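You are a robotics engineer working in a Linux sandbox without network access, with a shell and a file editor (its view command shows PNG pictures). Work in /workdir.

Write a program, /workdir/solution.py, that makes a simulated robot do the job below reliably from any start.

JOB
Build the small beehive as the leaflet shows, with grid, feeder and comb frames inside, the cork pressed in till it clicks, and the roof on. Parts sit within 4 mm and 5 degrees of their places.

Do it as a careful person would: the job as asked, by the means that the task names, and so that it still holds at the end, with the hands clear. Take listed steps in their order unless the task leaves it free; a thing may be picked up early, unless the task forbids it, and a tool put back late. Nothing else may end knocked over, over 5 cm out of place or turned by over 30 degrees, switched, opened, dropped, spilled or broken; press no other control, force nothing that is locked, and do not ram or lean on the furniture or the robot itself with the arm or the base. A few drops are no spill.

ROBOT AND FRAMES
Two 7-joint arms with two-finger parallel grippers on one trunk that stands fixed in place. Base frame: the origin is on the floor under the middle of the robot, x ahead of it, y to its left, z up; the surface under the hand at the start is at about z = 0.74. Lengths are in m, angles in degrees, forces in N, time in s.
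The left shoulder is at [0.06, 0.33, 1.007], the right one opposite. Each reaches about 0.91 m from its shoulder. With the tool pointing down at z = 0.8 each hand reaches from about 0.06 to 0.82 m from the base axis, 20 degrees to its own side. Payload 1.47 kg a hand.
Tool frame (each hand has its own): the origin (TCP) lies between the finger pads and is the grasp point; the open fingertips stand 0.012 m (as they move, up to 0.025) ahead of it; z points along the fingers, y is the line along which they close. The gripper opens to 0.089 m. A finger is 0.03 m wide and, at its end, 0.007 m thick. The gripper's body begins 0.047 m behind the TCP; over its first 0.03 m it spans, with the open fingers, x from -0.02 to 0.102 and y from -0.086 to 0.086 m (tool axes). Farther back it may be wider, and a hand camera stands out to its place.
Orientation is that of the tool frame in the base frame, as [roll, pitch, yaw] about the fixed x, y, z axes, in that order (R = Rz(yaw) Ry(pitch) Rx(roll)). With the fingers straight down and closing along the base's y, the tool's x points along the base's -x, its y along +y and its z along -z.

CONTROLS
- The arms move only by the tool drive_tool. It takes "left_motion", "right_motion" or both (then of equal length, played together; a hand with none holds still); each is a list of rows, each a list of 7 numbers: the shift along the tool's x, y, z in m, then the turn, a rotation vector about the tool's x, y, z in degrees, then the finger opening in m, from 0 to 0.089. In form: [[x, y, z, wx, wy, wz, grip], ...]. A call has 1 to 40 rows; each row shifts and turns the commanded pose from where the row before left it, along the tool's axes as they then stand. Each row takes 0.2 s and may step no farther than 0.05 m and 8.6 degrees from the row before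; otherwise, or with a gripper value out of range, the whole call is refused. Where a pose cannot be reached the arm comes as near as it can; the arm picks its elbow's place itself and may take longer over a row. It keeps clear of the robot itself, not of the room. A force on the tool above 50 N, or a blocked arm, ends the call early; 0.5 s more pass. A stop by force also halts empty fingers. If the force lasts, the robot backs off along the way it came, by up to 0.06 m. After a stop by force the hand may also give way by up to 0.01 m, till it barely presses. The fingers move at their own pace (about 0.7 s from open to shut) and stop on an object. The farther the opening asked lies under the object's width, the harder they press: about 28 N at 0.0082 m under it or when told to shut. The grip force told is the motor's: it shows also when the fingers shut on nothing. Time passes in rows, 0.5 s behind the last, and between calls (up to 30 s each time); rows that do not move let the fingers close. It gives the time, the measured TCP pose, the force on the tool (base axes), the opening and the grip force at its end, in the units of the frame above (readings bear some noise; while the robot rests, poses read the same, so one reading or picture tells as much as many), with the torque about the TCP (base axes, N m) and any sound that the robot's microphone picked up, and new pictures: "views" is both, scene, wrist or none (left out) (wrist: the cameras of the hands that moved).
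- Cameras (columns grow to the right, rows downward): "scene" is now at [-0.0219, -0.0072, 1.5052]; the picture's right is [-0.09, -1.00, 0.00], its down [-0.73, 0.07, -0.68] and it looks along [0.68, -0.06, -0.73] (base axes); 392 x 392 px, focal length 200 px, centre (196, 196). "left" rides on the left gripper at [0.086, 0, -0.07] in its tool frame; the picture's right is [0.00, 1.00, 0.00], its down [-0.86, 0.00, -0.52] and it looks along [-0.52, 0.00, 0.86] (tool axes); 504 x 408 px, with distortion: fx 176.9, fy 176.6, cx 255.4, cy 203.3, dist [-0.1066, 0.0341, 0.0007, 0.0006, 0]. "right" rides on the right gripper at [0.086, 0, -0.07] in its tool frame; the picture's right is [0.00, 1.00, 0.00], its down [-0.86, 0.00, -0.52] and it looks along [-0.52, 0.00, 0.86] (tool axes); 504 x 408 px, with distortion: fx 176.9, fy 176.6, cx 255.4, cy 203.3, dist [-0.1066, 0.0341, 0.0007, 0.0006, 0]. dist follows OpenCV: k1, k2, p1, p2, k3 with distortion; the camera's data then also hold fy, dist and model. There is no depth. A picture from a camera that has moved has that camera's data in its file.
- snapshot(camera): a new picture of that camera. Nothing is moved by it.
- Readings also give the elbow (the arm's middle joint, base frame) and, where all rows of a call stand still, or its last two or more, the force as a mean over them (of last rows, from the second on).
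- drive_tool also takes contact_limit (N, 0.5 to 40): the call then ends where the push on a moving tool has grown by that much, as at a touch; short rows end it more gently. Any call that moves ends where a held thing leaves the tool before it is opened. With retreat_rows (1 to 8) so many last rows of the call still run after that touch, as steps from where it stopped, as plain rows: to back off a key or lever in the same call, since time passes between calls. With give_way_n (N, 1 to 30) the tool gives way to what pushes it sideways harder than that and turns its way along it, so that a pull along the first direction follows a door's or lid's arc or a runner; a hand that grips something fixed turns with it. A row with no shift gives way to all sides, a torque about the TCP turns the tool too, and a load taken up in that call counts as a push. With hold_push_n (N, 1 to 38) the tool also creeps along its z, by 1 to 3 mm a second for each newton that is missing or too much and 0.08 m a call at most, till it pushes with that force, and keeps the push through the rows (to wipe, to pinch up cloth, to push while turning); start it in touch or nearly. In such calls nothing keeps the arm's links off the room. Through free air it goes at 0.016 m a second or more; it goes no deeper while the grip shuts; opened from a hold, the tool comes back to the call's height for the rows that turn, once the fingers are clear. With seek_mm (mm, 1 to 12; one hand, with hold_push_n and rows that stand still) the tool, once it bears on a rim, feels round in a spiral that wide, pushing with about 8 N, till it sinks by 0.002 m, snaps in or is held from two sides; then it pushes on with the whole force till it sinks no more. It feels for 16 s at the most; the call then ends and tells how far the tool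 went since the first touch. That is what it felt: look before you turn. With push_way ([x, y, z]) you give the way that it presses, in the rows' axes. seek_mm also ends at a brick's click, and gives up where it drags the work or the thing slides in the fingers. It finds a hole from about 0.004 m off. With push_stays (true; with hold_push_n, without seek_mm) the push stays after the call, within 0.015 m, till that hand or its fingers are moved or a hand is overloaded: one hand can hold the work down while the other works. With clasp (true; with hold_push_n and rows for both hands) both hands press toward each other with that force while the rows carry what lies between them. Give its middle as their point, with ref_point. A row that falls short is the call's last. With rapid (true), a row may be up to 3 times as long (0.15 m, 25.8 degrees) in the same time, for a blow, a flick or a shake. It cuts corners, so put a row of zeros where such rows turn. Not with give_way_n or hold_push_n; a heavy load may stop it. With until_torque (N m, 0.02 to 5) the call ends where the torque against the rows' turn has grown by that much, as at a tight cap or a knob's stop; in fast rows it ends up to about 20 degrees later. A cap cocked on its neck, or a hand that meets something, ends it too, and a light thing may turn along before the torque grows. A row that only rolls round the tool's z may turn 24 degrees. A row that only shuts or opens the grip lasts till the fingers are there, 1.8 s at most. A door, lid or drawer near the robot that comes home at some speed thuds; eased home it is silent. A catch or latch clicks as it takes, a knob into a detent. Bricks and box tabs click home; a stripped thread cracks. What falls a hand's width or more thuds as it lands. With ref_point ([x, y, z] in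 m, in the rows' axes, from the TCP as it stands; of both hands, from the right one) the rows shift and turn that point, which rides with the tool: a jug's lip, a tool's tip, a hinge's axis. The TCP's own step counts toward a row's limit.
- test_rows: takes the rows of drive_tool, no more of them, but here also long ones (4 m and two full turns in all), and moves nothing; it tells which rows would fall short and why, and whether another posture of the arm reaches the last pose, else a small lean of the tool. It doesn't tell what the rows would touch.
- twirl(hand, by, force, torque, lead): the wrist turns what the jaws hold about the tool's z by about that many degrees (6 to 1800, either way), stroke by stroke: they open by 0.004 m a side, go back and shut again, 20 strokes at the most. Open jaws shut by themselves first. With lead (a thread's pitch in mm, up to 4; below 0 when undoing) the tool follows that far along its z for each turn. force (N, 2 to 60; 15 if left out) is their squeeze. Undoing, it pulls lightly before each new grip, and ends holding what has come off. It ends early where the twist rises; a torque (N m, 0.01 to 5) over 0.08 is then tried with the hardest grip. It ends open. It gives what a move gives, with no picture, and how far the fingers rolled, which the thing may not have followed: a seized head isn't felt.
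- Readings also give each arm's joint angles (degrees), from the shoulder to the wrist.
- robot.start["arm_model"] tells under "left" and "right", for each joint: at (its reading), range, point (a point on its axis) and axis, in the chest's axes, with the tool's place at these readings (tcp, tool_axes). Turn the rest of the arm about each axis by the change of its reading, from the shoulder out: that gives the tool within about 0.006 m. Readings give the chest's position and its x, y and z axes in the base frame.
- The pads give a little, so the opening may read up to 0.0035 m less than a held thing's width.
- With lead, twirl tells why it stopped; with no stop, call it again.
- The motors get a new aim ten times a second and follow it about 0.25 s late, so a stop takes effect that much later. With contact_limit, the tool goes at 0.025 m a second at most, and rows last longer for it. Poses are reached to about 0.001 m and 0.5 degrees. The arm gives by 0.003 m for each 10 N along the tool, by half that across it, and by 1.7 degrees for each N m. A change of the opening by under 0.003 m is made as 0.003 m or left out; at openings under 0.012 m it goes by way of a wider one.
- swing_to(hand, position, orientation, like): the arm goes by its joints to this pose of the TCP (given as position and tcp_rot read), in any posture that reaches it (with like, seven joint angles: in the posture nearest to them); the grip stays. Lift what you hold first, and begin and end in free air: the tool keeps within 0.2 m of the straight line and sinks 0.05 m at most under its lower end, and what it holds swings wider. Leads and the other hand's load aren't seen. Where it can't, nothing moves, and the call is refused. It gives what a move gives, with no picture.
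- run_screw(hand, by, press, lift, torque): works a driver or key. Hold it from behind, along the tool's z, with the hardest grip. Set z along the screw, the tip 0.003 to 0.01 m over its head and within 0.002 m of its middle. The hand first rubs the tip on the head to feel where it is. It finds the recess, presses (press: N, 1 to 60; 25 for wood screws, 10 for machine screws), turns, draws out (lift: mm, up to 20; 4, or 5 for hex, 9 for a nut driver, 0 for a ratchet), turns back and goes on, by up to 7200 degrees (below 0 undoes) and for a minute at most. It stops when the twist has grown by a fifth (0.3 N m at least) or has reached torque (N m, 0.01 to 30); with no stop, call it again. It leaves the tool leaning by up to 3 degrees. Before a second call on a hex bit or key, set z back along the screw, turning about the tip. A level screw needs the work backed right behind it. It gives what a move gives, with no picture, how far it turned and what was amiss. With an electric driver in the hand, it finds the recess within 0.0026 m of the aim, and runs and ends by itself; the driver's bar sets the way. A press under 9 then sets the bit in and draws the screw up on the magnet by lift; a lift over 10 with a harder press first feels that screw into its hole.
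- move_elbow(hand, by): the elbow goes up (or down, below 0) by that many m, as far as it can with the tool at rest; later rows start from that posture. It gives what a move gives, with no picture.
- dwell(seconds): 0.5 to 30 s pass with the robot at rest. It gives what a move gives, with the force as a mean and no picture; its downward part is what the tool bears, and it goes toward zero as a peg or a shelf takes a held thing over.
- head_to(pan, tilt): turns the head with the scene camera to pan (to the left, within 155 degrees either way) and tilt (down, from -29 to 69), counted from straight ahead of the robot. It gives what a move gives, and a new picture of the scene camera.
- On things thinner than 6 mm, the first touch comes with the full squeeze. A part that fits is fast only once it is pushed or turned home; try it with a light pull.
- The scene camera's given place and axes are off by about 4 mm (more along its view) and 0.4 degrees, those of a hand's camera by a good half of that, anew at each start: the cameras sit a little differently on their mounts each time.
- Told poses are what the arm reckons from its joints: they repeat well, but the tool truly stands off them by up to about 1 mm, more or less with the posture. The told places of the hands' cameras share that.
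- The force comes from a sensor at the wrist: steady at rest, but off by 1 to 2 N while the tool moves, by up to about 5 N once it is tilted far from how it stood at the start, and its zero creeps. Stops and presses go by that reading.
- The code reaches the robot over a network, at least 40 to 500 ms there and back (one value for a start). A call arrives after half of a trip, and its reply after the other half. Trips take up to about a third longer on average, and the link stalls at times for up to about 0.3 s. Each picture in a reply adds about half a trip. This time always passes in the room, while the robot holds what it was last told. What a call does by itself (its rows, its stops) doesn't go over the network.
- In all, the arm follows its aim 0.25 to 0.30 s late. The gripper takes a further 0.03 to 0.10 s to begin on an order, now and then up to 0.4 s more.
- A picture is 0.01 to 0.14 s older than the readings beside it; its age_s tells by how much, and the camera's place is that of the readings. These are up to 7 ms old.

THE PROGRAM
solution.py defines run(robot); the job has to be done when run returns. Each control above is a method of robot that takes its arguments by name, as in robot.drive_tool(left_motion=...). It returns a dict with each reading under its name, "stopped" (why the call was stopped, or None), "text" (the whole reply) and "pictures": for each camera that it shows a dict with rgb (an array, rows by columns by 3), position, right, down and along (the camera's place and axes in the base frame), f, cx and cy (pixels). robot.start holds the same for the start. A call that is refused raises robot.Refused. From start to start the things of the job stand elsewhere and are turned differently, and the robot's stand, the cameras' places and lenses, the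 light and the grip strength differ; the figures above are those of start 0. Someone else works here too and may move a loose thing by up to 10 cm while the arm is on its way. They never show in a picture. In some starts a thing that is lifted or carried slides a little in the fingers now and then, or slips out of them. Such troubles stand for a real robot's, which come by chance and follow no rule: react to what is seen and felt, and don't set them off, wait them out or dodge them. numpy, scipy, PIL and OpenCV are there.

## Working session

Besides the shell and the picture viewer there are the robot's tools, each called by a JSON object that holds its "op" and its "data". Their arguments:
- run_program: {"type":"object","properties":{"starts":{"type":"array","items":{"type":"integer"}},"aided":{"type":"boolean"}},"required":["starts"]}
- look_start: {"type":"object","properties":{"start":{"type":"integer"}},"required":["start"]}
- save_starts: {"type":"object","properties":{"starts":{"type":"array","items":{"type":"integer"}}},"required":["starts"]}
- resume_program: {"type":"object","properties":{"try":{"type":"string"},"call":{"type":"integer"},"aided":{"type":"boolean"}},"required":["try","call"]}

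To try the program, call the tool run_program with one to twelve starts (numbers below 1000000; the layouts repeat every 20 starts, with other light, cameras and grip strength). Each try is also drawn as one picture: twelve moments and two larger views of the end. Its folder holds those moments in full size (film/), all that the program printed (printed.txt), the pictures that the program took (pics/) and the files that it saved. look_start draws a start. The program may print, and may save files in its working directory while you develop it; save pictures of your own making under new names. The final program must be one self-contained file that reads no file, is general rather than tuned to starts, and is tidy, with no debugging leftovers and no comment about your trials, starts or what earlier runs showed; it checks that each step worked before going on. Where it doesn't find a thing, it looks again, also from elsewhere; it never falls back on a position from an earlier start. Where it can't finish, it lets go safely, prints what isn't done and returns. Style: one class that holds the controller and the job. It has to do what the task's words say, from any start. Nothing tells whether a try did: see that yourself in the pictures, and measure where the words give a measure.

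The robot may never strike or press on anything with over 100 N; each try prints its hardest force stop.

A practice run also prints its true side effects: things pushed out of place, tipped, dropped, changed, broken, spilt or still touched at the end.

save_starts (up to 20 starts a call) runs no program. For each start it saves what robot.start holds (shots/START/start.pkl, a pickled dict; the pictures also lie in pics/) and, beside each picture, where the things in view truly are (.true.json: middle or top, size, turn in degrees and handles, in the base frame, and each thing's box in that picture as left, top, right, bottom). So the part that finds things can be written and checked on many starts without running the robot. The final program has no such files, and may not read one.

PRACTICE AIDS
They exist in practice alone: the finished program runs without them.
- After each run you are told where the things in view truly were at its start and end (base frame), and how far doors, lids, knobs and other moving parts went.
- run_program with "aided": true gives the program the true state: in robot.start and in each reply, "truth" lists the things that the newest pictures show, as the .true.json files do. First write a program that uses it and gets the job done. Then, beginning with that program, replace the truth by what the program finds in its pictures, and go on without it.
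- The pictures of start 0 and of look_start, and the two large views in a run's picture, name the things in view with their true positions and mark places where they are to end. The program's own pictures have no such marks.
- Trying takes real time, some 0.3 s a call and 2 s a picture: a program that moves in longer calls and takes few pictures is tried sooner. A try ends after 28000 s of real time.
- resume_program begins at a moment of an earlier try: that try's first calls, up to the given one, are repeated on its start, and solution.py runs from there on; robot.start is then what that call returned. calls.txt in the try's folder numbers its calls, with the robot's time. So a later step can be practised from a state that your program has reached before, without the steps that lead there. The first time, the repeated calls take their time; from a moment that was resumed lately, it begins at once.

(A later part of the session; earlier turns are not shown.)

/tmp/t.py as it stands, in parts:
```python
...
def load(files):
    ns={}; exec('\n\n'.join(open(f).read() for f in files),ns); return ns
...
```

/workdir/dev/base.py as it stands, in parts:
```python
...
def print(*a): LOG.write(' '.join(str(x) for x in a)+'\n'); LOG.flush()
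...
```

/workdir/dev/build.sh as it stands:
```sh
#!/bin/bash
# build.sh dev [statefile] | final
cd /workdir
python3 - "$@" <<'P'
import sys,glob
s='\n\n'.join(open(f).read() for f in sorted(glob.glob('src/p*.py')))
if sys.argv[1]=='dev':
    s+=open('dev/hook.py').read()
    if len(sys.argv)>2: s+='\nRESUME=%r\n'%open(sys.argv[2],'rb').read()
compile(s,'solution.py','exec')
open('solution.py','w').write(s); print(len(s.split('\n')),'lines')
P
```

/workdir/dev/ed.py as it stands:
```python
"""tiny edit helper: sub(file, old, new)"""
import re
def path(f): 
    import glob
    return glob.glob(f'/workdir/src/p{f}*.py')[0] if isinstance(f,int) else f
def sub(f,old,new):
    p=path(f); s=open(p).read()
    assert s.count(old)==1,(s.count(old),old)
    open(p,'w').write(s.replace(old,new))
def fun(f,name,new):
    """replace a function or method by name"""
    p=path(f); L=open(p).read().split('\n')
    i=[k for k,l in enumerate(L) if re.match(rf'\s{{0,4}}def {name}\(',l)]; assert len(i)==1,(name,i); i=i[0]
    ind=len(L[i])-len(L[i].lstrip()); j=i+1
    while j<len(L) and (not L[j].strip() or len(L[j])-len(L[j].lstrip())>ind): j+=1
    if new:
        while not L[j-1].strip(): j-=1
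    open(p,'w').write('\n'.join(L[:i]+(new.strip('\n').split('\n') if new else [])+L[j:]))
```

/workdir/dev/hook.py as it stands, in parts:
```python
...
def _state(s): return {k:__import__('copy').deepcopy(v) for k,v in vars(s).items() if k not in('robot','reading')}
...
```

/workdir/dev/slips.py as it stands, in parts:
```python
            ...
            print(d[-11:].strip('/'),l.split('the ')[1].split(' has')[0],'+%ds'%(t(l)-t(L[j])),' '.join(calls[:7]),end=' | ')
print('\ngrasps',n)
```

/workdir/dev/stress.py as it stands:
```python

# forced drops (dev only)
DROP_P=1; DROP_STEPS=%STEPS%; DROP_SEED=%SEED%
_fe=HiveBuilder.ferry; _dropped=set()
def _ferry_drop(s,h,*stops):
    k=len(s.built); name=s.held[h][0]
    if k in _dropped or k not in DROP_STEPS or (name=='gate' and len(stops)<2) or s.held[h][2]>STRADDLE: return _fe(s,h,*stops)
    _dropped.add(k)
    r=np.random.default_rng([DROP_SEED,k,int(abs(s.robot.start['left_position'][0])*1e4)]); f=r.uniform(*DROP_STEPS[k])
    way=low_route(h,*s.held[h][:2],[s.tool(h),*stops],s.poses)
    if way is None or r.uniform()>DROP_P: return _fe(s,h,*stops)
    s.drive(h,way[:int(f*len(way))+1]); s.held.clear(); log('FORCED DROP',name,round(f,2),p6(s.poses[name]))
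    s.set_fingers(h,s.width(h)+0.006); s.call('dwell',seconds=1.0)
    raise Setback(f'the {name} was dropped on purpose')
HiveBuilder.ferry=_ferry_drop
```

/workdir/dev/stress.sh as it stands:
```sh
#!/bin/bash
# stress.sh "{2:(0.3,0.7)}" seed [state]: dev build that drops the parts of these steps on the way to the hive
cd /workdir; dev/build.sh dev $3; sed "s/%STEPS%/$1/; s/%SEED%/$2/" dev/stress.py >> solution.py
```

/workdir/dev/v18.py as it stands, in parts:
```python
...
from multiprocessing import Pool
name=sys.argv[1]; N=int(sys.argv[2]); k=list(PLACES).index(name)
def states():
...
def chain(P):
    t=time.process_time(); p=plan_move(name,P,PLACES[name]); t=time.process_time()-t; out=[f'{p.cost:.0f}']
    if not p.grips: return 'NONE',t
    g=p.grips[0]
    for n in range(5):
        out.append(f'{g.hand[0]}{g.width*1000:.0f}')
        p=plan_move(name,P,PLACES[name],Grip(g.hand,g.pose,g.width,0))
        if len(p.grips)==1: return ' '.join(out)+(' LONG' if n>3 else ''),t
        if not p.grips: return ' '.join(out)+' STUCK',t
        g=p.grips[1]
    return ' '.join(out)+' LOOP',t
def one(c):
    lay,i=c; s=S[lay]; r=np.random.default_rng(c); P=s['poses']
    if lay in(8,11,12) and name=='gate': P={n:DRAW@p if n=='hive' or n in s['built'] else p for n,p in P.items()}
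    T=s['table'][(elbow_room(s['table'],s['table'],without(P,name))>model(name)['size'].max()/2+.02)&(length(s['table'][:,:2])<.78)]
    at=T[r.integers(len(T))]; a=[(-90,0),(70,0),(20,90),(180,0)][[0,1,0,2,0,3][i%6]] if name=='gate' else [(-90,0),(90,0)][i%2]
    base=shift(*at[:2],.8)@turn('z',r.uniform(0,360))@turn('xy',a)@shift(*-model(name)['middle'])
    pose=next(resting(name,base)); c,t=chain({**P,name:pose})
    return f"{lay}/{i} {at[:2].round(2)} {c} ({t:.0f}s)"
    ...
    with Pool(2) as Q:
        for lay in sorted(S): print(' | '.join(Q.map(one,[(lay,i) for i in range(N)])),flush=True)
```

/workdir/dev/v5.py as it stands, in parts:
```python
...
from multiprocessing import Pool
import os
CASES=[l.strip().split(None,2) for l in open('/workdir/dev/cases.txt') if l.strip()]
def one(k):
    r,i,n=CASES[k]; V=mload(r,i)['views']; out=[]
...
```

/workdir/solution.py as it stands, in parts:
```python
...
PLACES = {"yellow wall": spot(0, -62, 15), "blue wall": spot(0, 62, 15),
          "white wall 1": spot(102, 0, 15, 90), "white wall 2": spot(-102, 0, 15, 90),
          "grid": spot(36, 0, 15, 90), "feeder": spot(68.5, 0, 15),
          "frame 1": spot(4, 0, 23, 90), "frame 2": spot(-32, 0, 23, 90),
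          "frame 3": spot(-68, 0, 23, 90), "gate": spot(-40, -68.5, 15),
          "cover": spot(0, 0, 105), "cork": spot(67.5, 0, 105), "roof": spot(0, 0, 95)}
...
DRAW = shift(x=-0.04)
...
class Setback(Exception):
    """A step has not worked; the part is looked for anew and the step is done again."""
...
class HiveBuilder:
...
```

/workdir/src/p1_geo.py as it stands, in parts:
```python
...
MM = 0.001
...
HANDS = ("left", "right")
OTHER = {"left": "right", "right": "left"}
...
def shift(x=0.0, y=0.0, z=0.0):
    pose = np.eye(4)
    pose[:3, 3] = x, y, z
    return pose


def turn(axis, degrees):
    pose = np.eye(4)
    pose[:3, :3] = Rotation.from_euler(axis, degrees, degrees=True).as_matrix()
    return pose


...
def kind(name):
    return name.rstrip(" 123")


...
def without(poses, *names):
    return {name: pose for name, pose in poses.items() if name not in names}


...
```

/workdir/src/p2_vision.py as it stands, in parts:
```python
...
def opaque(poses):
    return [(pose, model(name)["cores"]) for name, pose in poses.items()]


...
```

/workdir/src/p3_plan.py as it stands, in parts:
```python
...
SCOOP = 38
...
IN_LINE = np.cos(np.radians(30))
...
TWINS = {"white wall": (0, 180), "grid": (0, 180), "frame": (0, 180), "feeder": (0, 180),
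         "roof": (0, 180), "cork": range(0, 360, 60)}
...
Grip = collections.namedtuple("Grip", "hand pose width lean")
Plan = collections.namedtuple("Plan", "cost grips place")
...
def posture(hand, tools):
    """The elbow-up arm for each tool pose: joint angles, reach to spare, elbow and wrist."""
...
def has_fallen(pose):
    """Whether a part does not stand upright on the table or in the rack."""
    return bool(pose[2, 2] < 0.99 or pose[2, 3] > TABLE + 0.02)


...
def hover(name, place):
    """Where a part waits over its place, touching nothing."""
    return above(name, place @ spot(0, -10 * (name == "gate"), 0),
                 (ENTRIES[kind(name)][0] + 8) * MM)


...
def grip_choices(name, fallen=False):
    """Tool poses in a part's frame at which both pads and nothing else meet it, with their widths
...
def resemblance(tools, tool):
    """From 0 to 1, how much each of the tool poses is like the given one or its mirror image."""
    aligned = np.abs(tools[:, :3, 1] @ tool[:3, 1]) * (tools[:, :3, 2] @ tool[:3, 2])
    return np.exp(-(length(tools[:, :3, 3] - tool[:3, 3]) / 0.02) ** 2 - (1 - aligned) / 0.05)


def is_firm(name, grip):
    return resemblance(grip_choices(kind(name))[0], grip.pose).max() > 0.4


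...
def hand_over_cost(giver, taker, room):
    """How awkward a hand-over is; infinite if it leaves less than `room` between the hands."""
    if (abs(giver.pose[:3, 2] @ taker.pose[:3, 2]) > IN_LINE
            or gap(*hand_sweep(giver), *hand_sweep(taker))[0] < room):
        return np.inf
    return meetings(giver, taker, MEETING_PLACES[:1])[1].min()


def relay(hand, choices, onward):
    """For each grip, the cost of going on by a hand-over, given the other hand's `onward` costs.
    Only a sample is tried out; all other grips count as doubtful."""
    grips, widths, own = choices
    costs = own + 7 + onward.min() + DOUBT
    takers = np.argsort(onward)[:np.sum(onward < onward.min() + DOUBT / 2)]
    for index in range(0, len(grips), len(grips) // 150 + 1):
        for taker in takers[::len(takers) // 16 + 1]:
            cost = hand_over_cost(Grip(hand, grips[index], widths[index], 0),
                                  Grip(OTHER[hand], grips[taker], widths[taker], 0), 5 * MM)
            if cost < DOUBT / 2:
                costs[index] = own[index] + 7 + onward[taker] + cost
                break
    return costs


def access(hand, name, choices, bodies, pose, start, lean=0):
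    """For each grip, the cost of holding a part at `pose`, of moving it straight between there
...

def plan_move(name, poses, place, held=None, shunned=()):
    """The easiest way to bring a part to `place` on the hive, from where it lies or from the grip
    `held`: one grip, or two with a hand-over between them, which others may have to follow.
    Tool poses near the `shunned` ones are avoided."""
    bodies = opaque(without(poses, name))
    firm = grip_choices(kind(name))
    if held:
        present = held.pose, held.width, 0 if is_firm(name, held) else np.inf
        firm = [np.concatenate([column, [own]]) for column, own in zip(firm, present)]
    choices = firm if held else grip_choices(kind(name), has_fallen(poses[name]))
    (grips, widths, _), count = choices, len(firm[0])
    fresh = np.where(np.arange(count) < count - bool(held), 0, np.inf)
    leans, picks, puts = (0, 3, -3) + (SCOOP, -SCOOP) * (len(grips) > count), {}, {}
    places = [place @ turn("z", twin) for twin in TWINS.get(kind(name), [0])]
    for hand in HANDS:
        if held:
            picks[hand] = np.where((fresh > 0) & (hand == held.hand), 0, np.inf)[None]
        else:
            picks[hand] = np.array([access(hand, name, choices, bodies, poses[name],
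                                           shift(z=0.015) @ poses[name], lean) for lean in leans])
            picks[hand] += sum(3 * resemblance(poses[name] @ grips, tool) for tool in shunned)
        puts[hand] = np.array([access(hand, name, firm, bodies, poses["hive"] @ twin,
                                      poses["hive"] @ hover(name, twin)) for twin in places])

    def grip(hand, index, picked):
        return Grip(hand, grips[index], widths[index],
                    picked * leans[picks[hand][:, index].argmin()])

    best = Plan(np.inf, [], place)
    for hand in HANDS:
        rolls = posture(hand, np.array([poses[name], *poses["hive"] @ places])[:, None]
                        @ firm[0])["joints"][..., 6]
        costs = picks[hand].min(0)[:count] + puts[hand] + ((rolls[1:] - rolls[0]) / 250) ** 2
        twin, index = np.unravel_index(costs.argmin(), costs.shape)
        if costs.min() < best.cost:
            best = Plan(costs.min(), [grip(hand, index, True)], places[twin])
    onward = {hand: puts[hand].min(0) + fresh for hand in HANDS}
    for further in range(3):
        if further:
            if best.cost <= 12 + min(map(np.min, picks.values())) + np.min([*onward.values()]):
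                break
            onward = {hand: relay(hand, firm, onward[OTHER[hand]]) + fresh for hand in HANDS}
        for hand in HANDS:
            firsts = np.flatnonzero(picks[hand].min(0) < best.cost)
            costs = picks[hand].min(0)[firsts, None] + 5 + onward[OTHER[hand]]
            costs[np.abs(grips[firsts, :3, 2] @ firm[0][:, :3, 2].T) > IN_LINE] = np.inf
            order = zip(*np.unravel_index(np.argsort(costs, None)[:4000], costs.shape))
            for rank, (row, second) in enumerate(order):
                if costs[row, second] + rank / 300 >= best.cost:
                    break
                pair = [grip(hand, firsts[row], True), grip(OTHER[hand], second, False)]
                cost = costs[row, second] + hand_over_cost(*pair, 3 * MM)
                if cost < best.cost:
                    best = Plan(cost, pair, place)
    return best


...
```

```bash
cd /workdir/dev; export OMP_NUM_THREADS=1 OPENBLAS_NUM_THREADS=1 PYTHONPATH=.:$PYTHONPATH
python - <<'E'
from ed import *
sub('v18.py',"else [(-90,0),(90,0)][i%2]","else {'cover':[(180,0),(0,0)],'roof':[(170,0),(0,0)],'feeder':[(90,0),(0,90)],'cork':[(95,0),(180,0)]}.get(name,[(-90,0),(90,0)])[i%2]")
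sub('v18.py',"    at=T[","    if not len(T): return f'{lay}/{i} [] 0 noroom'\n    at=T[")
sub('v18.py',"name=sys.argv[1];","import os\nif os.environ.get('OLD'): exec(open('src_bak13/p3_plan.py').read())\nname=sys.argv[1];")
sub('v18.py',"        for lay in sorted(S): print(' | '.join(Q.map(one,[(lay,i) for i in range(N)])),flush=True)","        print('\\n'.join(Q.map(one,[(lay,i) for lay in sorted(S) for i in range(N)],1)),flush=True)")
E
for p in cover cork; do python v18.py "$p" 2 > /tmp/n_$p.txt; OLD=1 python v18.py "$p" 2 > /tmp/o_$p.txt; echo == $p; paste -d'<' /tmp/n_$p.txt <(cut -d']' -f2 /tmp/o_$p.txt) | awk '!/\] [0-9] /'; done
```

```text
== cover
1/0 [ 0.4  -0.56] 17 r6 l22 (1s)< 17 r6 l22 (1s)
6/0 [ 0.42 -0.52] 17 r6 l22 (1s)< 17 r6 l22 (1s)
9/0 [ 0.4  -0.58] 17 r6 l22 (1s)< 17 r6 l22 (1s)
11/0 [ 0.5  -0.58] 17 r6 l22 (1s)< 17 r6 l22 (1s)
15/0 [0.76 0.16] 18 r6 l22 (1s)< 18 r6 l22 (1s)
17/0 [ 0.4  -0.62] 17 r6 l22 (1s)< 17 r6 l22 (1s)
19/0 [ 0.36 -0.5 ] 17 r6 l22 (1s)< 17 r6 l22 (1s)
Still running in the background as job /tmp/bash_jobs.1000/5cc59ccdf8e8 (pid 21258).
```

```bash
ps aux --sort=-%cpu | head -5 | cut -c1-150; grep -c noroom /tmp/n_cover.txt; cat /tmp/n_cork.txt | paste -sd'|'
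```

```text
USER       PID %CPU %MEM    VSZ   RSS TTY      STAT START   TIME COMMAND
root         1  0.4  0.3  67440 14896 ?        S<Ll  2026   7:15 /process_api --firecracker-init --addr 0.0.0.0:2024 --max-ws-buffer-size 32768 --bloc
root     21359  0.3  0.0      0     0 ?        I    06:00   1:03 [kdamond.0]
root        43  0.0  0.0      0     0 ?        SN    2026   0:20 [khugepaged]
26
0/0 [0.52 0.44] 6 l28 r28 (10s)|0/1 [ 0.36 -0.12] 6 l28 r28 (13s)|1/0 [ 0.44 -0.24] NONE (20s)|1/1 [ 0.3  -0.18] 6 l28 r28 (15s)|2/0 [0.58 0.42] 6 l28 r28 (7s)|2/1 [ 0.48 -0.32] 7 r28 l28 (8s)|3/0 [0.66 0.34] 6 l28 r28 (9s)|3/1 [0.46 0.42] 6 l28 r28 (9s)|4/0 [0.4  0.12] 6 l28 r28 (11s)|4/1 [ 0.42 -0.24] 6 l28 r28 (11s)|5/0 [0.74 0.14] 6 l28 r28 (9s)|5/1 [ 0.46 -0.54] 7 r28 l28 (9s)|6/0 [ 0.3  -0.24] 6 l28 r28 (11s)|6/1 [ 0.46 -0.58] 6 r28 l28 (10s)|7/0 [0.5 0.4] 6 l28 r28 (11s)|7/1 [0.6  0.36] 6 l28 r28 (10s)|8/0 [0.52 0.36] 6 l28 r28 (10s)|8/1 [0.64 0.42] 6 l28 r28 (9s)|9/0 [ 0.46 -0.22] 6 l28 r28 (12s)|9/1 [ 0.36 -0.4 ] 6 r28 l28 (10s)|10/0 [0.58 0.16] NONE (14s)|10/1 [0.44 0.56] 6 l28 r28 (10s)|11/0 [ 0.52 -0.5 ] 6 r28 l28 (9s)|11/1 [ 0.48 -0.34] 6 r28 l28 (10s)|12/0 [0.42 0.  ] 6 l28 r28 (13s)|12/1 [0.54 0.48] 6 l28 r28 (10s)|13/0 [0.44 0.46] 6 l28 r28 (8s)|13/1 [0.42 0.52] 6 l28 r28 (8s)|14/0 [ 0.44 -0.48] 7 r28 l28 (8s)|14/1 [ 0.42 -0.6 ] 7 r28 l28 (8s)|15/0 [0.52 0.48] 6 l28 r28 (11s)|15/1 [0.48 0.38] 6 l28 r28 (13s)|16/0 [ 0.3  -0.04] 6 l28 r28 (14s)|16/1 [ 0.58 -0.2 ] 6 r28 l28 (16s)|17/0 [0.7 0.3] 6 l28 r28 (11s)|17/1 [ 0.44 -0.5 ] 6 r28 l28 (10s)|18/0 [0.6  0.42] 6 l28 r28 (10s)|18/1 [0.4  0.44] 6 l28 r28 (10s)|19/0 [ 0.32 -0.08] 6 l28 r28 (14s)|19/1 [ 0.44 -0.18] NONE (18s)
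```

```bash
tail -4 /tmp/bash_jobs.1000/5cc59ccdf8e8/stdout; cd /workdir/dev; export OMP_NUM_THREADS=1 OPENBLAS_NUM_THREADS=1 PYTHONPATH=.:$PYTHONPATH
for p in feeder "blue wall"; do q=${p// /_}; python v18.py "$p" 2 > /tmp/n_$q.txt; echo == $p $(grep -c noroom /tmp/n_$q.txt); cat /tmp/n_$q.txt | awk '!/\] [0-9] /' | paste -sd'|'; done
```

```text
== cork
1/0 [ 0.44 -0.24] NONE (20s)< NONE (16s)
10/0 [0.58 0.16] NONE (14s)< NONE (13s)
19/1 [ 0.44 -0.18] NONE (18s)< NONE (16s)
== feeder 0
2/1 [ 0.5 -0.1] 11 l60 r8 (2s)|4/1 [ 0.68 -0.24] 25 r60 l8 STUCK (2s)|7/1 [0.34 0.38] 11 l60 r8 (1s)|8/1 [0.44 0.48] 10 l60 r8 (1s)|9/1 [ 0.42 -0.58] 10 r60 l8 (1s)|10/1 [0.38 0.58] 10 l60 r8 (1s)|11/1 [ 0.44 -0.12] 14 r60 l8 (2s)|12/1 [0.5  0.48] 26 l60 r8 STUCK (2s)|13/1 [0.56 0.48] 10 l60 r8 (1s)|14/0 [ 0.46 -0.6 ] 13 r8 (1s)|16/1 [0.38 0.02] NONE (3s)|18/1 [0.5  0.44] 25 l60 r8 STUCK (1s)
== blue wall 18
1/1 [ 0.4  -0.62] 12 r90 l8 (2s)|6/1 [ 0.42 -0.6 ] 12 r90 l8 (1s)|7/1 [0.7  0.34] 12 l90 r8 (1s)|8/1 [0.5  0.44] 12 l90 r8 (2s)|9/1 [ 0.4 -0.6] 12 r90 l8 (1s)|10/1 [ 0.38 -0.52] 12 r90 l8 (1s)|15/1 [0.74 0.22] 12 l90 r8 (1s)|16/1 [0.54 0.5 ] 11 l90 r8 (2s)|17/1 [ 0.38 -0.64] 12 r90 l8 (1s)|18/1 [ 0.44 -0.64] 12 r90 l8 (1s)|19/1 [ 0.36 -0.6 ] 12 r90 l8 (1s)
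```

```bash
cd /workdir/dev; export OMP_NUM_THREADS=1 OPENBLAS_NUM_THREADS=1 PYTHONPATH=.:$PYTHONPATH
mkdir -p src_bak14; cp ../src/*.py src_bak14/
python - <<'E'
from ed import *
fun(3,'plan_move','''
def plan_move(name, poses, place, held=None, shunned=()):
    """The easiest way to bring a part to `place` on the hive, from where it lies or from the grip
    `held`: one grip, or two with a hand-over between them, which others may have to follow.
    Tool poses near the `shunned` ones are avoided."""
    bodies, firm = opaque(without(poses, name)), grip_choices(kind(name))
    makeshift = not is_firm(name, held) if held else has_fallen(poses[name])
    choices = grip_choices(kind(name), makeshift)
    if held:
        present = held.pose, held.width, np.inf if makeshift else 0
        firm, choices = ([np.concatenate([[own], column]) for own, column in zip(present, table)]
                         for table in (firm, choices))
    (grips, widths, _), count = choices, len(firm[0])
    indices = np.arange(len(grips))
    fresh = np.where((indices >= bool(held)) & (widths < 0.07), 0, np.inf)
    leans, picks, puts = (0, 3, -3) + (SCOOP, -SCOOP) * (len(grips) > count), {}, {}
    places = [place @ turn("z", twin) for twin in TWINS.get(kind(name), [0])]
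    for hand in HANDS:
        if held:
            picks[hand] = np.where((indices == 0) & (hand == held.hand), 0, np.inf)[None]
        else:
            picks[hand] = np.array([access(hand, name, choices, bodies, poses[name],
                                           shift(z=0.015) @ poses[name], lean) for lean in leans])
            picks[hand] += sum(3 * resemblance(poses[name] @ grips, tool) for tool in shunned)
        puts[hand] = np.array([access(hand, name, firm, bodies, poses["hive"] @ twin,
                                      poses["hive"] @ hover(name, twin)) for twin in places])

    def grip(hand, index, picked):
        return Grip(hand, grips[index], widths[index],
                    picked * leans[picks[hand][:, index].argmin()])

    best, onward = Plan(np.inf, [], place), {}
    for hand in HANDS:
        rolls = posture(hand, np.array([poses[name], *poses["hive"] @ places])[:, None]
                        @ firm[0])["joints"][..., 6]
        costs = picks[hand].min(0)[:count] + puts[hand] + ((rolls[1:] - rolls[0]) / 250) ** 2
        twin, index = np.unravel_index(costs.argmin(), costs.shape)
        if costs.min() < best.cost:
            best = Plan(costs.min(), [grip(hand, index, True)], places[twin])
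        onward[hand] = np.r_[puts[hand].min(0), np.full(len(grips) - count, np.inf)] + fresh
    for further in range(3):
        if further:
            if best.cost <= 12 + np.min([*picks.values()]) + np.min([*onward.values()]):
                break
            onward = {hand: relay(hand, (grips, widths, choices[2] + fresh), onward[OTHER[hand]])
                      for hand in HANDS}
        for hand in HANDS:
            firsts = np.flatnonzero(picks[hand].min(0) < best.cost)
            costs = picks[hand].min(0)[firsts, None] + 5 + onward[OTHER[hand]]
            costs[np.abs(grips[firsts, :3, 2] @ grips[:, :3, 2].T) > IN_LINE] = np.inf
            order = zip(*np.unravel_index(np.argsort(costs, None)[:4000], costs.shape))
            for rank, (row, second) in enumerate(order):
                if costs[row, second] + rank / 300 >= best.cost:
                    break
                pair = [grip(hand, firsts[row], True), grip(OTHER[hand], second, False)]
                cost = costs[row, second] + hand_over_cost(*pair, 3 * MM)
                if cost < best.cost:
                    best = Plan(cost, pair, place)
    return best
''')
sub(3,'for index in range(0, len(grips), len(grips) // 150 + 1):','for index in np.flatnonzero(own < np.inf)[::len(grips) // 150 + 1]:')
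E
for p in feeder "blue wall"; do q=${p// /_}; python v18.py "$p" 2 > /tmp/m_$q.txt; echo == $p;  diff <(sed 's/ (.*//' /tmp/n_$q.txt) <(sed 's/ (.*//' /tmp/m_$q.txt) | grep '^[<>]'; done; sort -t'(' -k2 -n /tmp/m_*.txt | tail -2
```

```text
== feeder
< 4/1 [ 0.68 -0.24] 25 r60 l8 STUCK
> 4/1 [ 0.68 -0.24] 13 r60 l52 r8
< 11/1 [ 0.44 -0.12] 14 r60 l8
> 11/1 [ 0.44 -0.12] 13 r60 l52 r8
< 12/1 [0.5  0.48] 26 l60 r8 STUCK
> 12/1 [0.5  0.48] 14 l60 r52 l8
< 13/1 [0.56 0.48] 10 l60 r8
< 14/0 [ 0.46 -0.6 ] 13 r8
> 13/1 [0.56 0.48] 11 l60 r8
> 14/0 [ 0.46 -0.6 ] 13 r52 l52 r8
< 16/1 [0.38 0.02] NONE
> 16/1 [0.38 0.02] 13 l60 r52 l8
< 18/1 [0.5  0.44] 25 l60 r8 STUCK
> 18/1 [0.5  0.44] 13 l60 r52 l8
== blue wall
8/1 [0.5  0.44] 12 l90 r8 (2s)
16/1 [0.38 0.02] 13 l60 r52 l8 (3s)
```

```bash
cd /workdir; dev/build.sh dev; cat >> solution.py <<'E'
def _only(s,step): pickle.dump(_state(s),open('state0.pkl','wb')); raise Setback('enough')
HiveBuilder.install=_only
E
```

```text
2076 lines
```

{"op": "run_program", "data": {"starts": [408], "aided": true}}

```text
start 408: the program ran to its end; ended at 74 s after 32 calls; force stops 0; side effects: none; picture: runs/051_start408/film.png
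truly, at the start (base frame, m): hive floor middle [0.642, -0.154, 0.807], turned 104.0 degrees; yellow hive wall middle [0.627, 0.14, 0.8], turned -86.0 degrees; blue hive wall middle [0.691, 0.144, 0.8], turned -86.0 degrees; white hive wall middle [0.551, 0.249, 0.8], turned -86.0 degrees; white hive wall middle [0.561, 0.101, 0.8], turned -86.0 degrees; red queen grid middle [0.485, 0.244, 0.799], turned -86.0 degrees; comb frame middle [0.495, 0.097, 0.796], turned -86.0 degrees; comb frame middle [0.419, 0.24, 0.796], turned -86.0 degrees; comb frame middle [0.429, 0.092, 0.796], turned -86.0 degrees; green entrance gate middle [0.654, 0.401, 0.745], turned -66.0 degrees; bee feeder middle [0.453, -0.052, 0.782], turned -120.0 degrees; inner cover middle [0.47, -0.436, 0.753], turned 93.0 degrees; hive roof middle [0.698, -0.433, 0.775], turned -172.0 degrees; cork middle [0.413, -0.169, 0.752], turned -138.0 degrees; panel board middle [0.556, 0.175, 0.771], turned -86.0 degrees
truly, at the end (base frame, m): hive floor middle [0.642, -0.154, 0.807], turned 104.0 degrees; yellow hive wall middle [0.627, 0.14, 0.8], turned -86.0 degrees; blue hive wall middle [0.691, 0.144, 0.8], turned -86.0 degrees; white hive wall middle [0.551, 0.249, 0.8], turned -86.0 degrees; white hive wall middle [0.561, 0.101, 0.8], turned -86.0 degrees; red queen grid middle [0.485, 0.244, 0.799], turned -86.0 degrees; comb frame middle [0.495, 0.097, 0.796], turned -86.0 degrees; comb frame middle [0.419, 0.24, 0.796], turned -86.0 degrees; comb frame middle [0.429, 0.092, 0.796], turned -86.0 degrees; green entrance gate middle [0.654, 0.401, 0.745], turned -66.0 degrees; bee feeder middle [0.453, -0.052, 0.782], turned -120.0 degrees; inner cover middle [0.47, -0.436, 0.753],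 turned 93.0 degrees; hive roof middle [0.698, -0.433, 0.775], turned -172.0 degrees; cork middle [0.413, -0.169, 0.752], turned -138.0 degrees
Stopped: enough. Not done: yellow wall, blue wall, white wall 1, white wall 2, grid, feeder, frame 1, frame 2, frame 3, gate, cover, cork, roof.
```

```bash
cd /workdir/dev; export OMP_NUM_THREADS=1 OPENBLAS_NUM_THREADS=1 PYTHONPATH=.:$PYTHONPATH
python - <<'E'
from tr import *
s=pickle.load(open('/workdir/runs/051_start408/state0.pkl','rb'))
s['poses']['hive']=DRAW@s['poses']['hive']; s['built']=list(PLACES)[:9]; s['drawn']={'hive'}
for n in s['built']: s['poses'][n]=s['poses']['hive']@PLACES[n]
pickle.dump(s,open('/workdir/runs/051_start408/state468.pkl','wb')); print(list(s['poses']))
E
cd ..; dev/build.sh dev runs/051_start408/state468.pkl; echo LAST=9 >> solution.py
```

```text
['hive', 'rack', 'yellow wall', 'blue wall', 'white wall 1', 'white wall 2', 'grid', 'frame 1', 'frame 2', 'frame 3', 'leaflet', 'roof', 'cover', 'feeder', 'cork', 'gate']
2078 lines
```

{"op": "resume_program", "data": {"try": "050_start408", "call": 468, "aided": true}}

```text
start 408: the program ran to its end; ended at 1588 s after 205 calls; force stops 0; side effects: none; picture: runs/052_start408/film.png
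truly, at the start (base frame, m): hive floor middle [0.642, -0.154, 0.807], turned 104.0 degrees; yellow hive wall middle [0.627, 0.14, 0.8], turned -86.0 degrees; blue hive wall middle [0.691, 0.144, 0.8], turned -86.0 degrees; white hive wall middle [0.551, 0.249, 0.8], turned -86.0 degrees; white hive wall middle [0.561, 0.101, 0.8], turned -86.0 degrees; red queen grid middle [0.485, 0.244, 0.799], turned -86.0 degrees; comb frame middle [0.495, 0.097, 0.796], turned -86.0 degrees; comb frame middle [0.419, 0.24, 0.796], turned -86.0 degrees; comb frame middle [0.429, 0.092, 0.796], turned -86.0 degrees; green entrance gate middle [0.654, 0.401, 0.745], turned -66.0 degrees; bee feeder middle [0.453, -0.052, 0.782], turned -120.0 degrees; inner cover middle [0.47, -0.436, 0.753], turned 93.0 degrees; hive roof middle [0.698, -0.433, 0.775], turned -172.0 degrees; cork middle [0.413, -0.169, 0.752], turned -138.0 degrees; panel board middle [0.556, 0.175, 0.771], turned -86.0 degrees
truly, at the end (base frame, m): hive floor middle [0.607, -0.149, 0.807], turned 106.0 degrees; yellow hive wall middle [0.653, -0.136, 0.8], turned 106.0 degrees; blue hive wall middle [0.535, -0.168, 0.8], turned 106.0 degrees; white hive wall middle [0.621, -0.251, 0.8], turned -164.0 degrees; white hive wall middle [0.564, -0.054, 0.8], turned -164.0 degrees; red queen grid middle [0.583, -0.119, 0.799], turned -165.0 degrees; comb frame middle [0.601, -0.183, 0.804], turned -165.0 degrees; comb frame middle [0.592, -0.149, 0.804], turned -165.0 degrees; comb frame middle [0.611, -0.217, 0.804], turned -165.0 degrees; green entrance gate middle [0.679, -0.17, 0.788], turned 106.0 degrees; bee feeder middle [0.576, -0.088, 0.797], turned -75.0 degrees; inner cover middle [0.47, -0.436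, 0.753], turned 93.0 degrees; hive roof middle [0.698, -0.433, 0.775], turned -172.0 degrees; cork middle [0.413, -0.169, 0.752], turned -138.0 degrees
Setback: the gate has left the fingers.
Setback: the gate has left the fingers.
Stopped: enough. Not done: cover, cork, roof.
```

```bash
cd /workdir; grep -v '   \. ' runs/052_start408/log.txt | grep -v 'find m[0-9]* \(hive\|rack\|leaflet\|cover\|roof\|cork\)' | cut -c1-210
```

```text
[28 1148s]  find m1 gate True (674.1 394.7 751.8 -74.6 62.1 -62.7) 0.93
[28 1148s] STEP gate cpu 18
[28 1148s]  plan gate 20.4 left w18 lean0 (-0.0 -42.0 57.0 -69.3 -69.3 -69.3) right w44 lean0 (0.0 16.0 64.2 90.7 -90.7 52.4)
[28 1148s]  plan gate 20.4 left w18 lean0 (-0.0 -42.0 57.0 -69.3 -69.3 -69.3) right w44 lean0 (0.0 16.0 64.2 90.7 -90.7 52.4)
[32 1175s]  m2 l | gate 1.00 (-0.1 0.5 -0.3 0.7 -0.1 0.3) 
[35 1180s]  m3 ll | gate 0.97 (0.1 0.1 -0.1 -0.1 -0.0 0.4) 
[37 1185s]  took gate w 0.0179 force 27.7
[39 1189s]  plan gate 20.3 left w18 lean0 (-0.0 -42.0 57.0 -69.3 -69.3 -69.3) right w44 lean0 (0.0 16.0 64.2 90.7 -90.7 52.4)
[39 1189s]  route 23
[40 1193s]   ! heard: thud / stopped in row 11 (left hand): the held thing left the tool; the commanded pose is now the measured one ['heard']
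[40 1193s] SETBACK the gate has left the fingers
[73 1265s]  find m4 gate True (635.9 559.2 745.5 25.6 83.0 124.0) 0.98
[73 1265s] INPLACE gate False (690.3 -141.4 -12.6 64.7 23.4 34.8) truth [ 711.2 -157.2  -43. ] yaw 39 tilt 66
[73 1265s]  plan gate 6.2 left w44 lean0 (0.0 14.3 38.9 85.5 85.5 -57.1) right w18 lean0 (-0.0 -22.0 77.0 -127.3 127.3 0.0)
[78 1297s]  m5 l | gate 1.00 (0.0 -0.6 0.3 -0.2 -0.3 -0.2) 
[81 1302s]  m6 ll | gate 1.00 (-0.1 -0.7 -0.1 -0.7 0.2 0.0) 
[83 1306s]  took gate w 0.0439 force 27.7
[85 1311s]  plan gate 6.1 left w44 lean0 (0.0 14.3 38.9 85.5 85.5 -57.1) right w18 lean0 (-0.0 -22.0 77.0 -127.3 127.3 0.0)
[85 1311s]  route 43
[86 1315s]   ! heard: thud / stopped in row 12 (left hand): the held thing left the tool; the commanded pose is now the measured one ['heard']
[86 1315s] SETBACK the gate has left the fingers
[119 1384s]  find m7 gate True (658.2 420.7 751.8 -58.4 84.5 -83.9) 0.91
[119 1384s] INPLACE gate False (592.6 -124.9 -13.3 -35.2 -106.7 106.1) truth [ 572.1 -141.6  -36. ] yaw -37 tilt 90
[119 1384s]  plan gate 20.4 left w18 lean0 (-0.0 -42.0 57.0 -69.3 -69.3 -69.3) right w44 lean0 (0.0 16.0 64.2 90.7 -90.7 52.4)
[119 1384s]  plan gate 20.4 left w18 lean0 (-0.0 -42.0 57.0 -69.3 -69.3 -69.3) right w44 lean0 (0.0 16.0 64.2 90.7 -90.7 52.4)
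[123 1414s]  m8 l | gate 0.99 (0.1 0.2 -0.4 0.2 -0.0 -0.0) 
[126 1419s]  m9 ll | gate 0.94 (0.0 0.2 -0.1 0.2 -0.0 -0.0) 
[128 1424s]  took gate w 0.0179 force 27.6
[130 1428s]  plan gate 20.3 left w18 lean0 (-0.0 -42.0 57.0 -69.3 -69.3 -69.3) right w44 lean0 (0.0 16.0 64.2 90.7 -90.7 52.4)
[130 1428s]  route 19
[131 1434s]  drift [ 22.  -2. -27.  -1.   8.   8.  -1.]
[138 1445s]  m10 lr | gate 0.98 (0.2 1.2 -1.1 1.0 0.1 -0.6) 
[142 1450s]  m11 lr | gate 0.99 (0.1 -0.5 -0.1 -0.3 -0.2 0.1) 
[144 1455s]  took gate w 0.0439 force 27.7
[148 1465s]  plan gate 13.1 right w44 lean0 (0.0 16.0 64.2 90.7 -90.7 52.4) left w3 lean0 (19.7 -0.0 0.6 -46.6 0.0 173.9)
[148 1465s]  route 34
[155 1484s]  m12 rl | gate 0.89 (0.2 -2.5 1.0 -1.0 -0.1 0.7) 
[159 1489s]  m13 rl | gate 0.89 (0.4 -0.0 0.5 -0.0 -0.5 -0.0) 
[161 1495s]  took gate w 0.0028 force 24.5
[165 1504s]  plan gate 6.1 left w3 lean0 (19.7 -0.0 0.6 -46.6 0.0 173.9) right w18 lean0 (-0.0 -22.0 77.0 -127.3 127.3 0.0)
[165 1504s]  route 16
[166 1509s]  drift [ 10.  -0. -13.  -0.   4.   3.   0.]
[172 1516s]  m14 lr | gate 0.94 (-1.4 -0.1 1.1 -0.6 0.7 -0.2) 
[176 1520s]  m15 lr | gate 0.92 (0.3 0.2 0.6 1.0 0.2 0.1) 
[178 1526s]  took gate w 0.0179 force 27.4
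[182 1536s]  plan gate 0.9 right w18 lean0 (-0.0 -22.0 77.0 -127.3 127.3 0.0)
[182 1536s]  route 25
[183 1542s]  drift [ -7.  -3.  20.   4. -16.  -3.   5.]
[189 1557s]    test every row is in reach
[191 1557s]  m16 rl | gate 0.80 (0.5 -1.8 -2.0 -2.3 -0.1 -1.1) | hive 0.90 (0.4 0.6 0.0 0.0 0.0 0.0) 
[194 1567s]  lower gate from (-0.5 1.9 44.1 4.1 0.0 -0.1) to (0.2 0.2 0.9 0.2 -0.0 0.1) F [1.6, 0.8, 0.3]
[194 1567s]  felt gate True (-0.5 -0.2 0.9 0.2 -0.0 0.1) truth [ -0.  -11.1  57. ] yaw 0 tilt 0
[196 1567s]  m17 rl | gate 0.78 (-0.3 -0.5 -0.2 -0.9 -0.0 0.7) | hive 0.88 (-0.1 -0.3 0.0 0.0 0.0 0.1) 
[196 1567s]  seated gate True (-0.8 -0.3 0.6 -0.7 -0.1 0.8) truth [-0.   0.3  0. ] yaw 1 tilt 1
[200 1573s]  m18 rl | gate 0.88 (0.2 0.8 -0.3 0.1 0.0 0.1) | hive 0.89 (0.2 0.2 0.0 0.0 0.0 -0.1) 
[202 1581s] INPLACE gate True (-0.6 0.3 -0.3 0.1 0.0 0.1) truth [0.1 0.3 0. ] yaw 0 tilt 0
[202 1581s] SETBACK enough
[205 1588s] END ['yellow wall', 'blue wall', 'white wall 1', 'white wall 2', 'grid', 'feeder', 'frame 1', 'frame 2', 'frame 3', 'gate'] cpu 69 stack (0.28, 134, [-0.012, -0.312, 1.2949])
```

View /workdir/runs/052_start408/film.png

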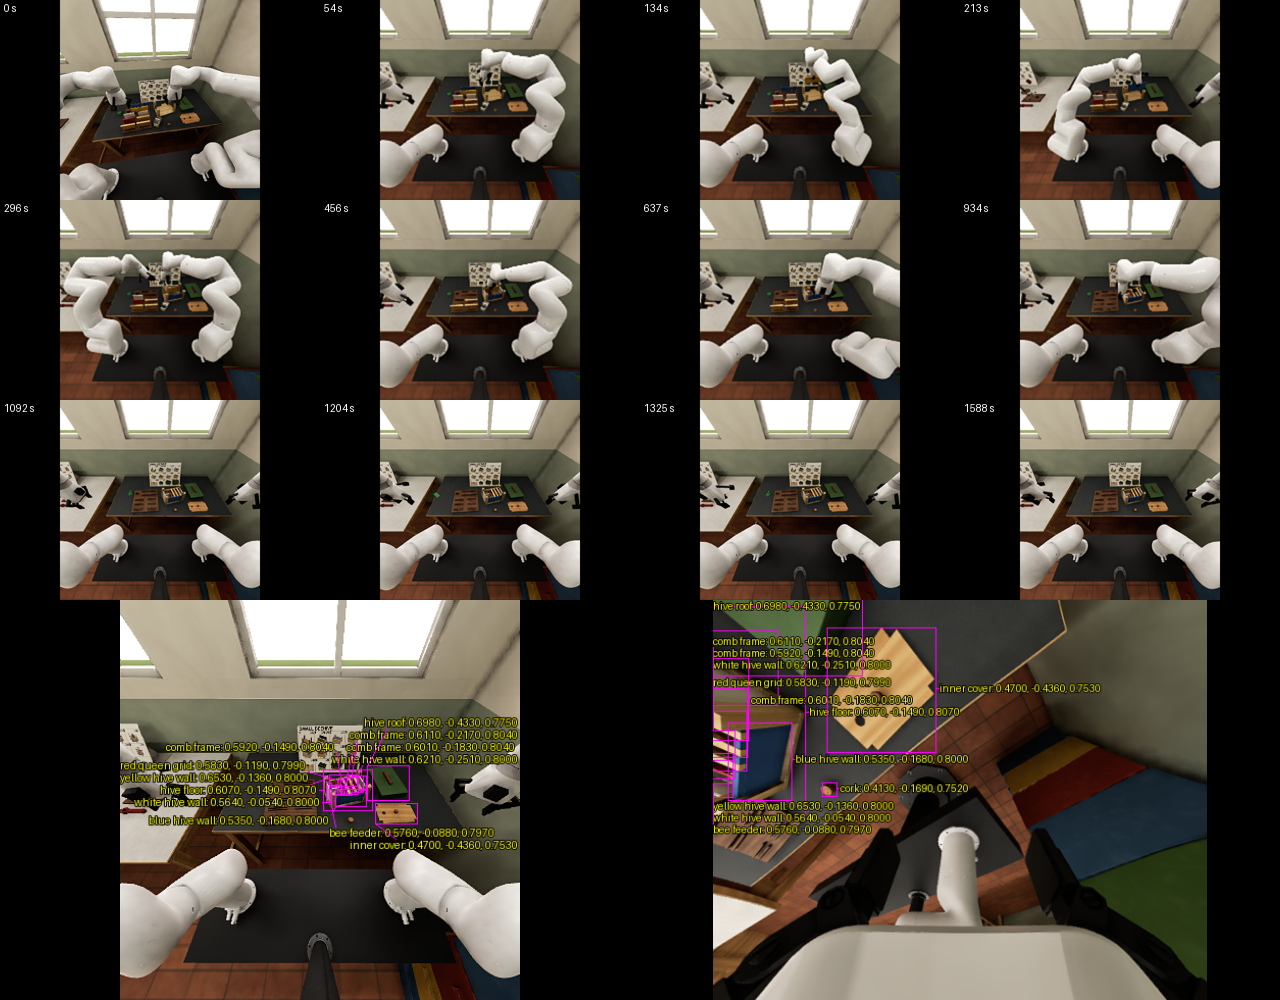

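```bash
cd /workdir; mkdir -p dev/src_bak15; cp src/*.py dev/src_bak15; grep -E '^\[(3[6-9]|40|8[2-6]) ' runs/052_start408/log.txt | cut -c1-200
```

```text
[36 1183s]    . drive l 3 {'contact_limit': 6} [0.6972, 0.3993, 0.7833] F [-1.0, 0.0, -0.2] M [0.01, -0.15, 0.0] w 0.0283
[37 1185s]    . drive l 1  [0.6973, 0.3993, 0.7836] F [-1.0, 0.0, 0.1] M [0.0, -0.14, -0.01] w 0.0179
[37 1185s]  took gate w 0.0179 force 27.7
[38 1186s]    . drive l 1 {'contact_limit': 15} [0.6972, 0.3995, 0.7985] F [-0.9, -0.1, -0.4] M [0.01, -0.13, -0.01] w 0.0179
[39 1189s]    . drive l 10  [0.6966, 0.3994, 0.953] F [-0.8, 0.0, -0.8] M [0.01, -0.12, 0.0] w 0.0179
[39 1189s]  plan gate 20.3 left w18 lean0 (-0.0 -42.0 57.0 -69.3 -69.3 -69.3) right w44 lean0 (0.0 16.0 64.2 90.7 -90.7 52.4)
[39 1189s]  route 23
[40 1193s]    . drive l 23  [0.6566, 0.3373, 0.9935] F [0.0, -1.0, -1.2] M [0.04, -0.03, -0.02] w 0.0
[40 1193s]   ! heard: thud / stopped in row 11 (left hand): the held thing left the tool; the commanded pose is now the measured one ['heard']
[40 1193s] SETBACK the gate has left the fingers
[82 1305s]    . drive l 3 {'contact_limit': 6} [0.6333, 0.5557, 0.7696] F [-1.1, -0.1, 0.2] M [0.01, -0.16, -0.01] w 0.0536
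[83 1306s]    . drive l 1  [0.6333, 0.5557, 0.7698] F [-1.4, 0.0, 0.7] M [0.0, -0.15, -0.01] w 0.0439
[83 1306s]  took gate w 0.0439 force 27.7
[84 1308s]    . drive l 1 {'contact_limit': 15} [0.6337, 0.5561, 0.7852] F [-1.2, -0.1, -0.1] M [0.0, -0.17, -0.01] w 0.0439
[85 1311s]    . drive l 10  [0.6344, 0.5563, 0.9394] F [-1.1, -0.1, -0.3] M [0.0, -0.17, -0.01] w 0.0439
[85 1311s]  plan gate 6.1 left w44 lean0 (0.0 14.3 38.9 85.5 85.5 -57.1) right w18 lean0 (-0.0 -22.0 77.0 -127.3 127.3 0.0)
[85 1311s]  route 43
[86 1315s]    . drive l 40  [0.6261, 0.4816, 0.9677] F [-1.0, 0.0, -0.1] M [-0.01, -0.14, 0.0] w 0.0
[86 1315s]   ! heard: thud / stopped in row 12 (left hand): the held thing left the tool; the commanded pose is now the measured one ['heard']
[86 1315s] SETBACK the gate has left the fingers
```

```bash
cd /workdir; for d in runs/0{2[2-9],30,36,37,41,45,46,49,50}_start*; do [ -f $d/printed.txt ] && grep -h "left the fingers" $d/printed.txt | sed "s/Setback: the //; s/ has left.*//" | paste -sd, | sed "s|^\(.\)|$(basename $d): \1|" | grep .; done; ls -d runs/0{2[2-9],30,36,37,41,45,46,49,50}_start* | wc -l
```

```text
022_start12: gate
022_start13: cover
022_start6: white wall 1
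023_start18: yellow wall,frame 1
025_start8: frame 3
025_start9: cover
030_start3: roof
036_start100: gate
036_start107: cork
037_start107: gate
041_start112: blue wall,hive
041_start115: white wall 2,cover
041_start118: frame 3
041_start119: frame 1
045_start120: frame 1,roof
045_start122: yellow wall
045_start127: roof
045_start129: gate,cover
046_start200: feeder
046_start204: blue wall
049_start315: white wall 1,frame 2,gate,cover
050_start405: gate
050_start408: frame 2,gate,gate
86
```

```bash
cd /workdir; sed -i "s/ or (name=='gate' and len(stops)<2)//" dev/stress.py; dev/stress.sh "{5:(0.0,0.6),9:(0.0,0.9),10:(0.0,0.6)}" 7
```

```text
2076 lines
```

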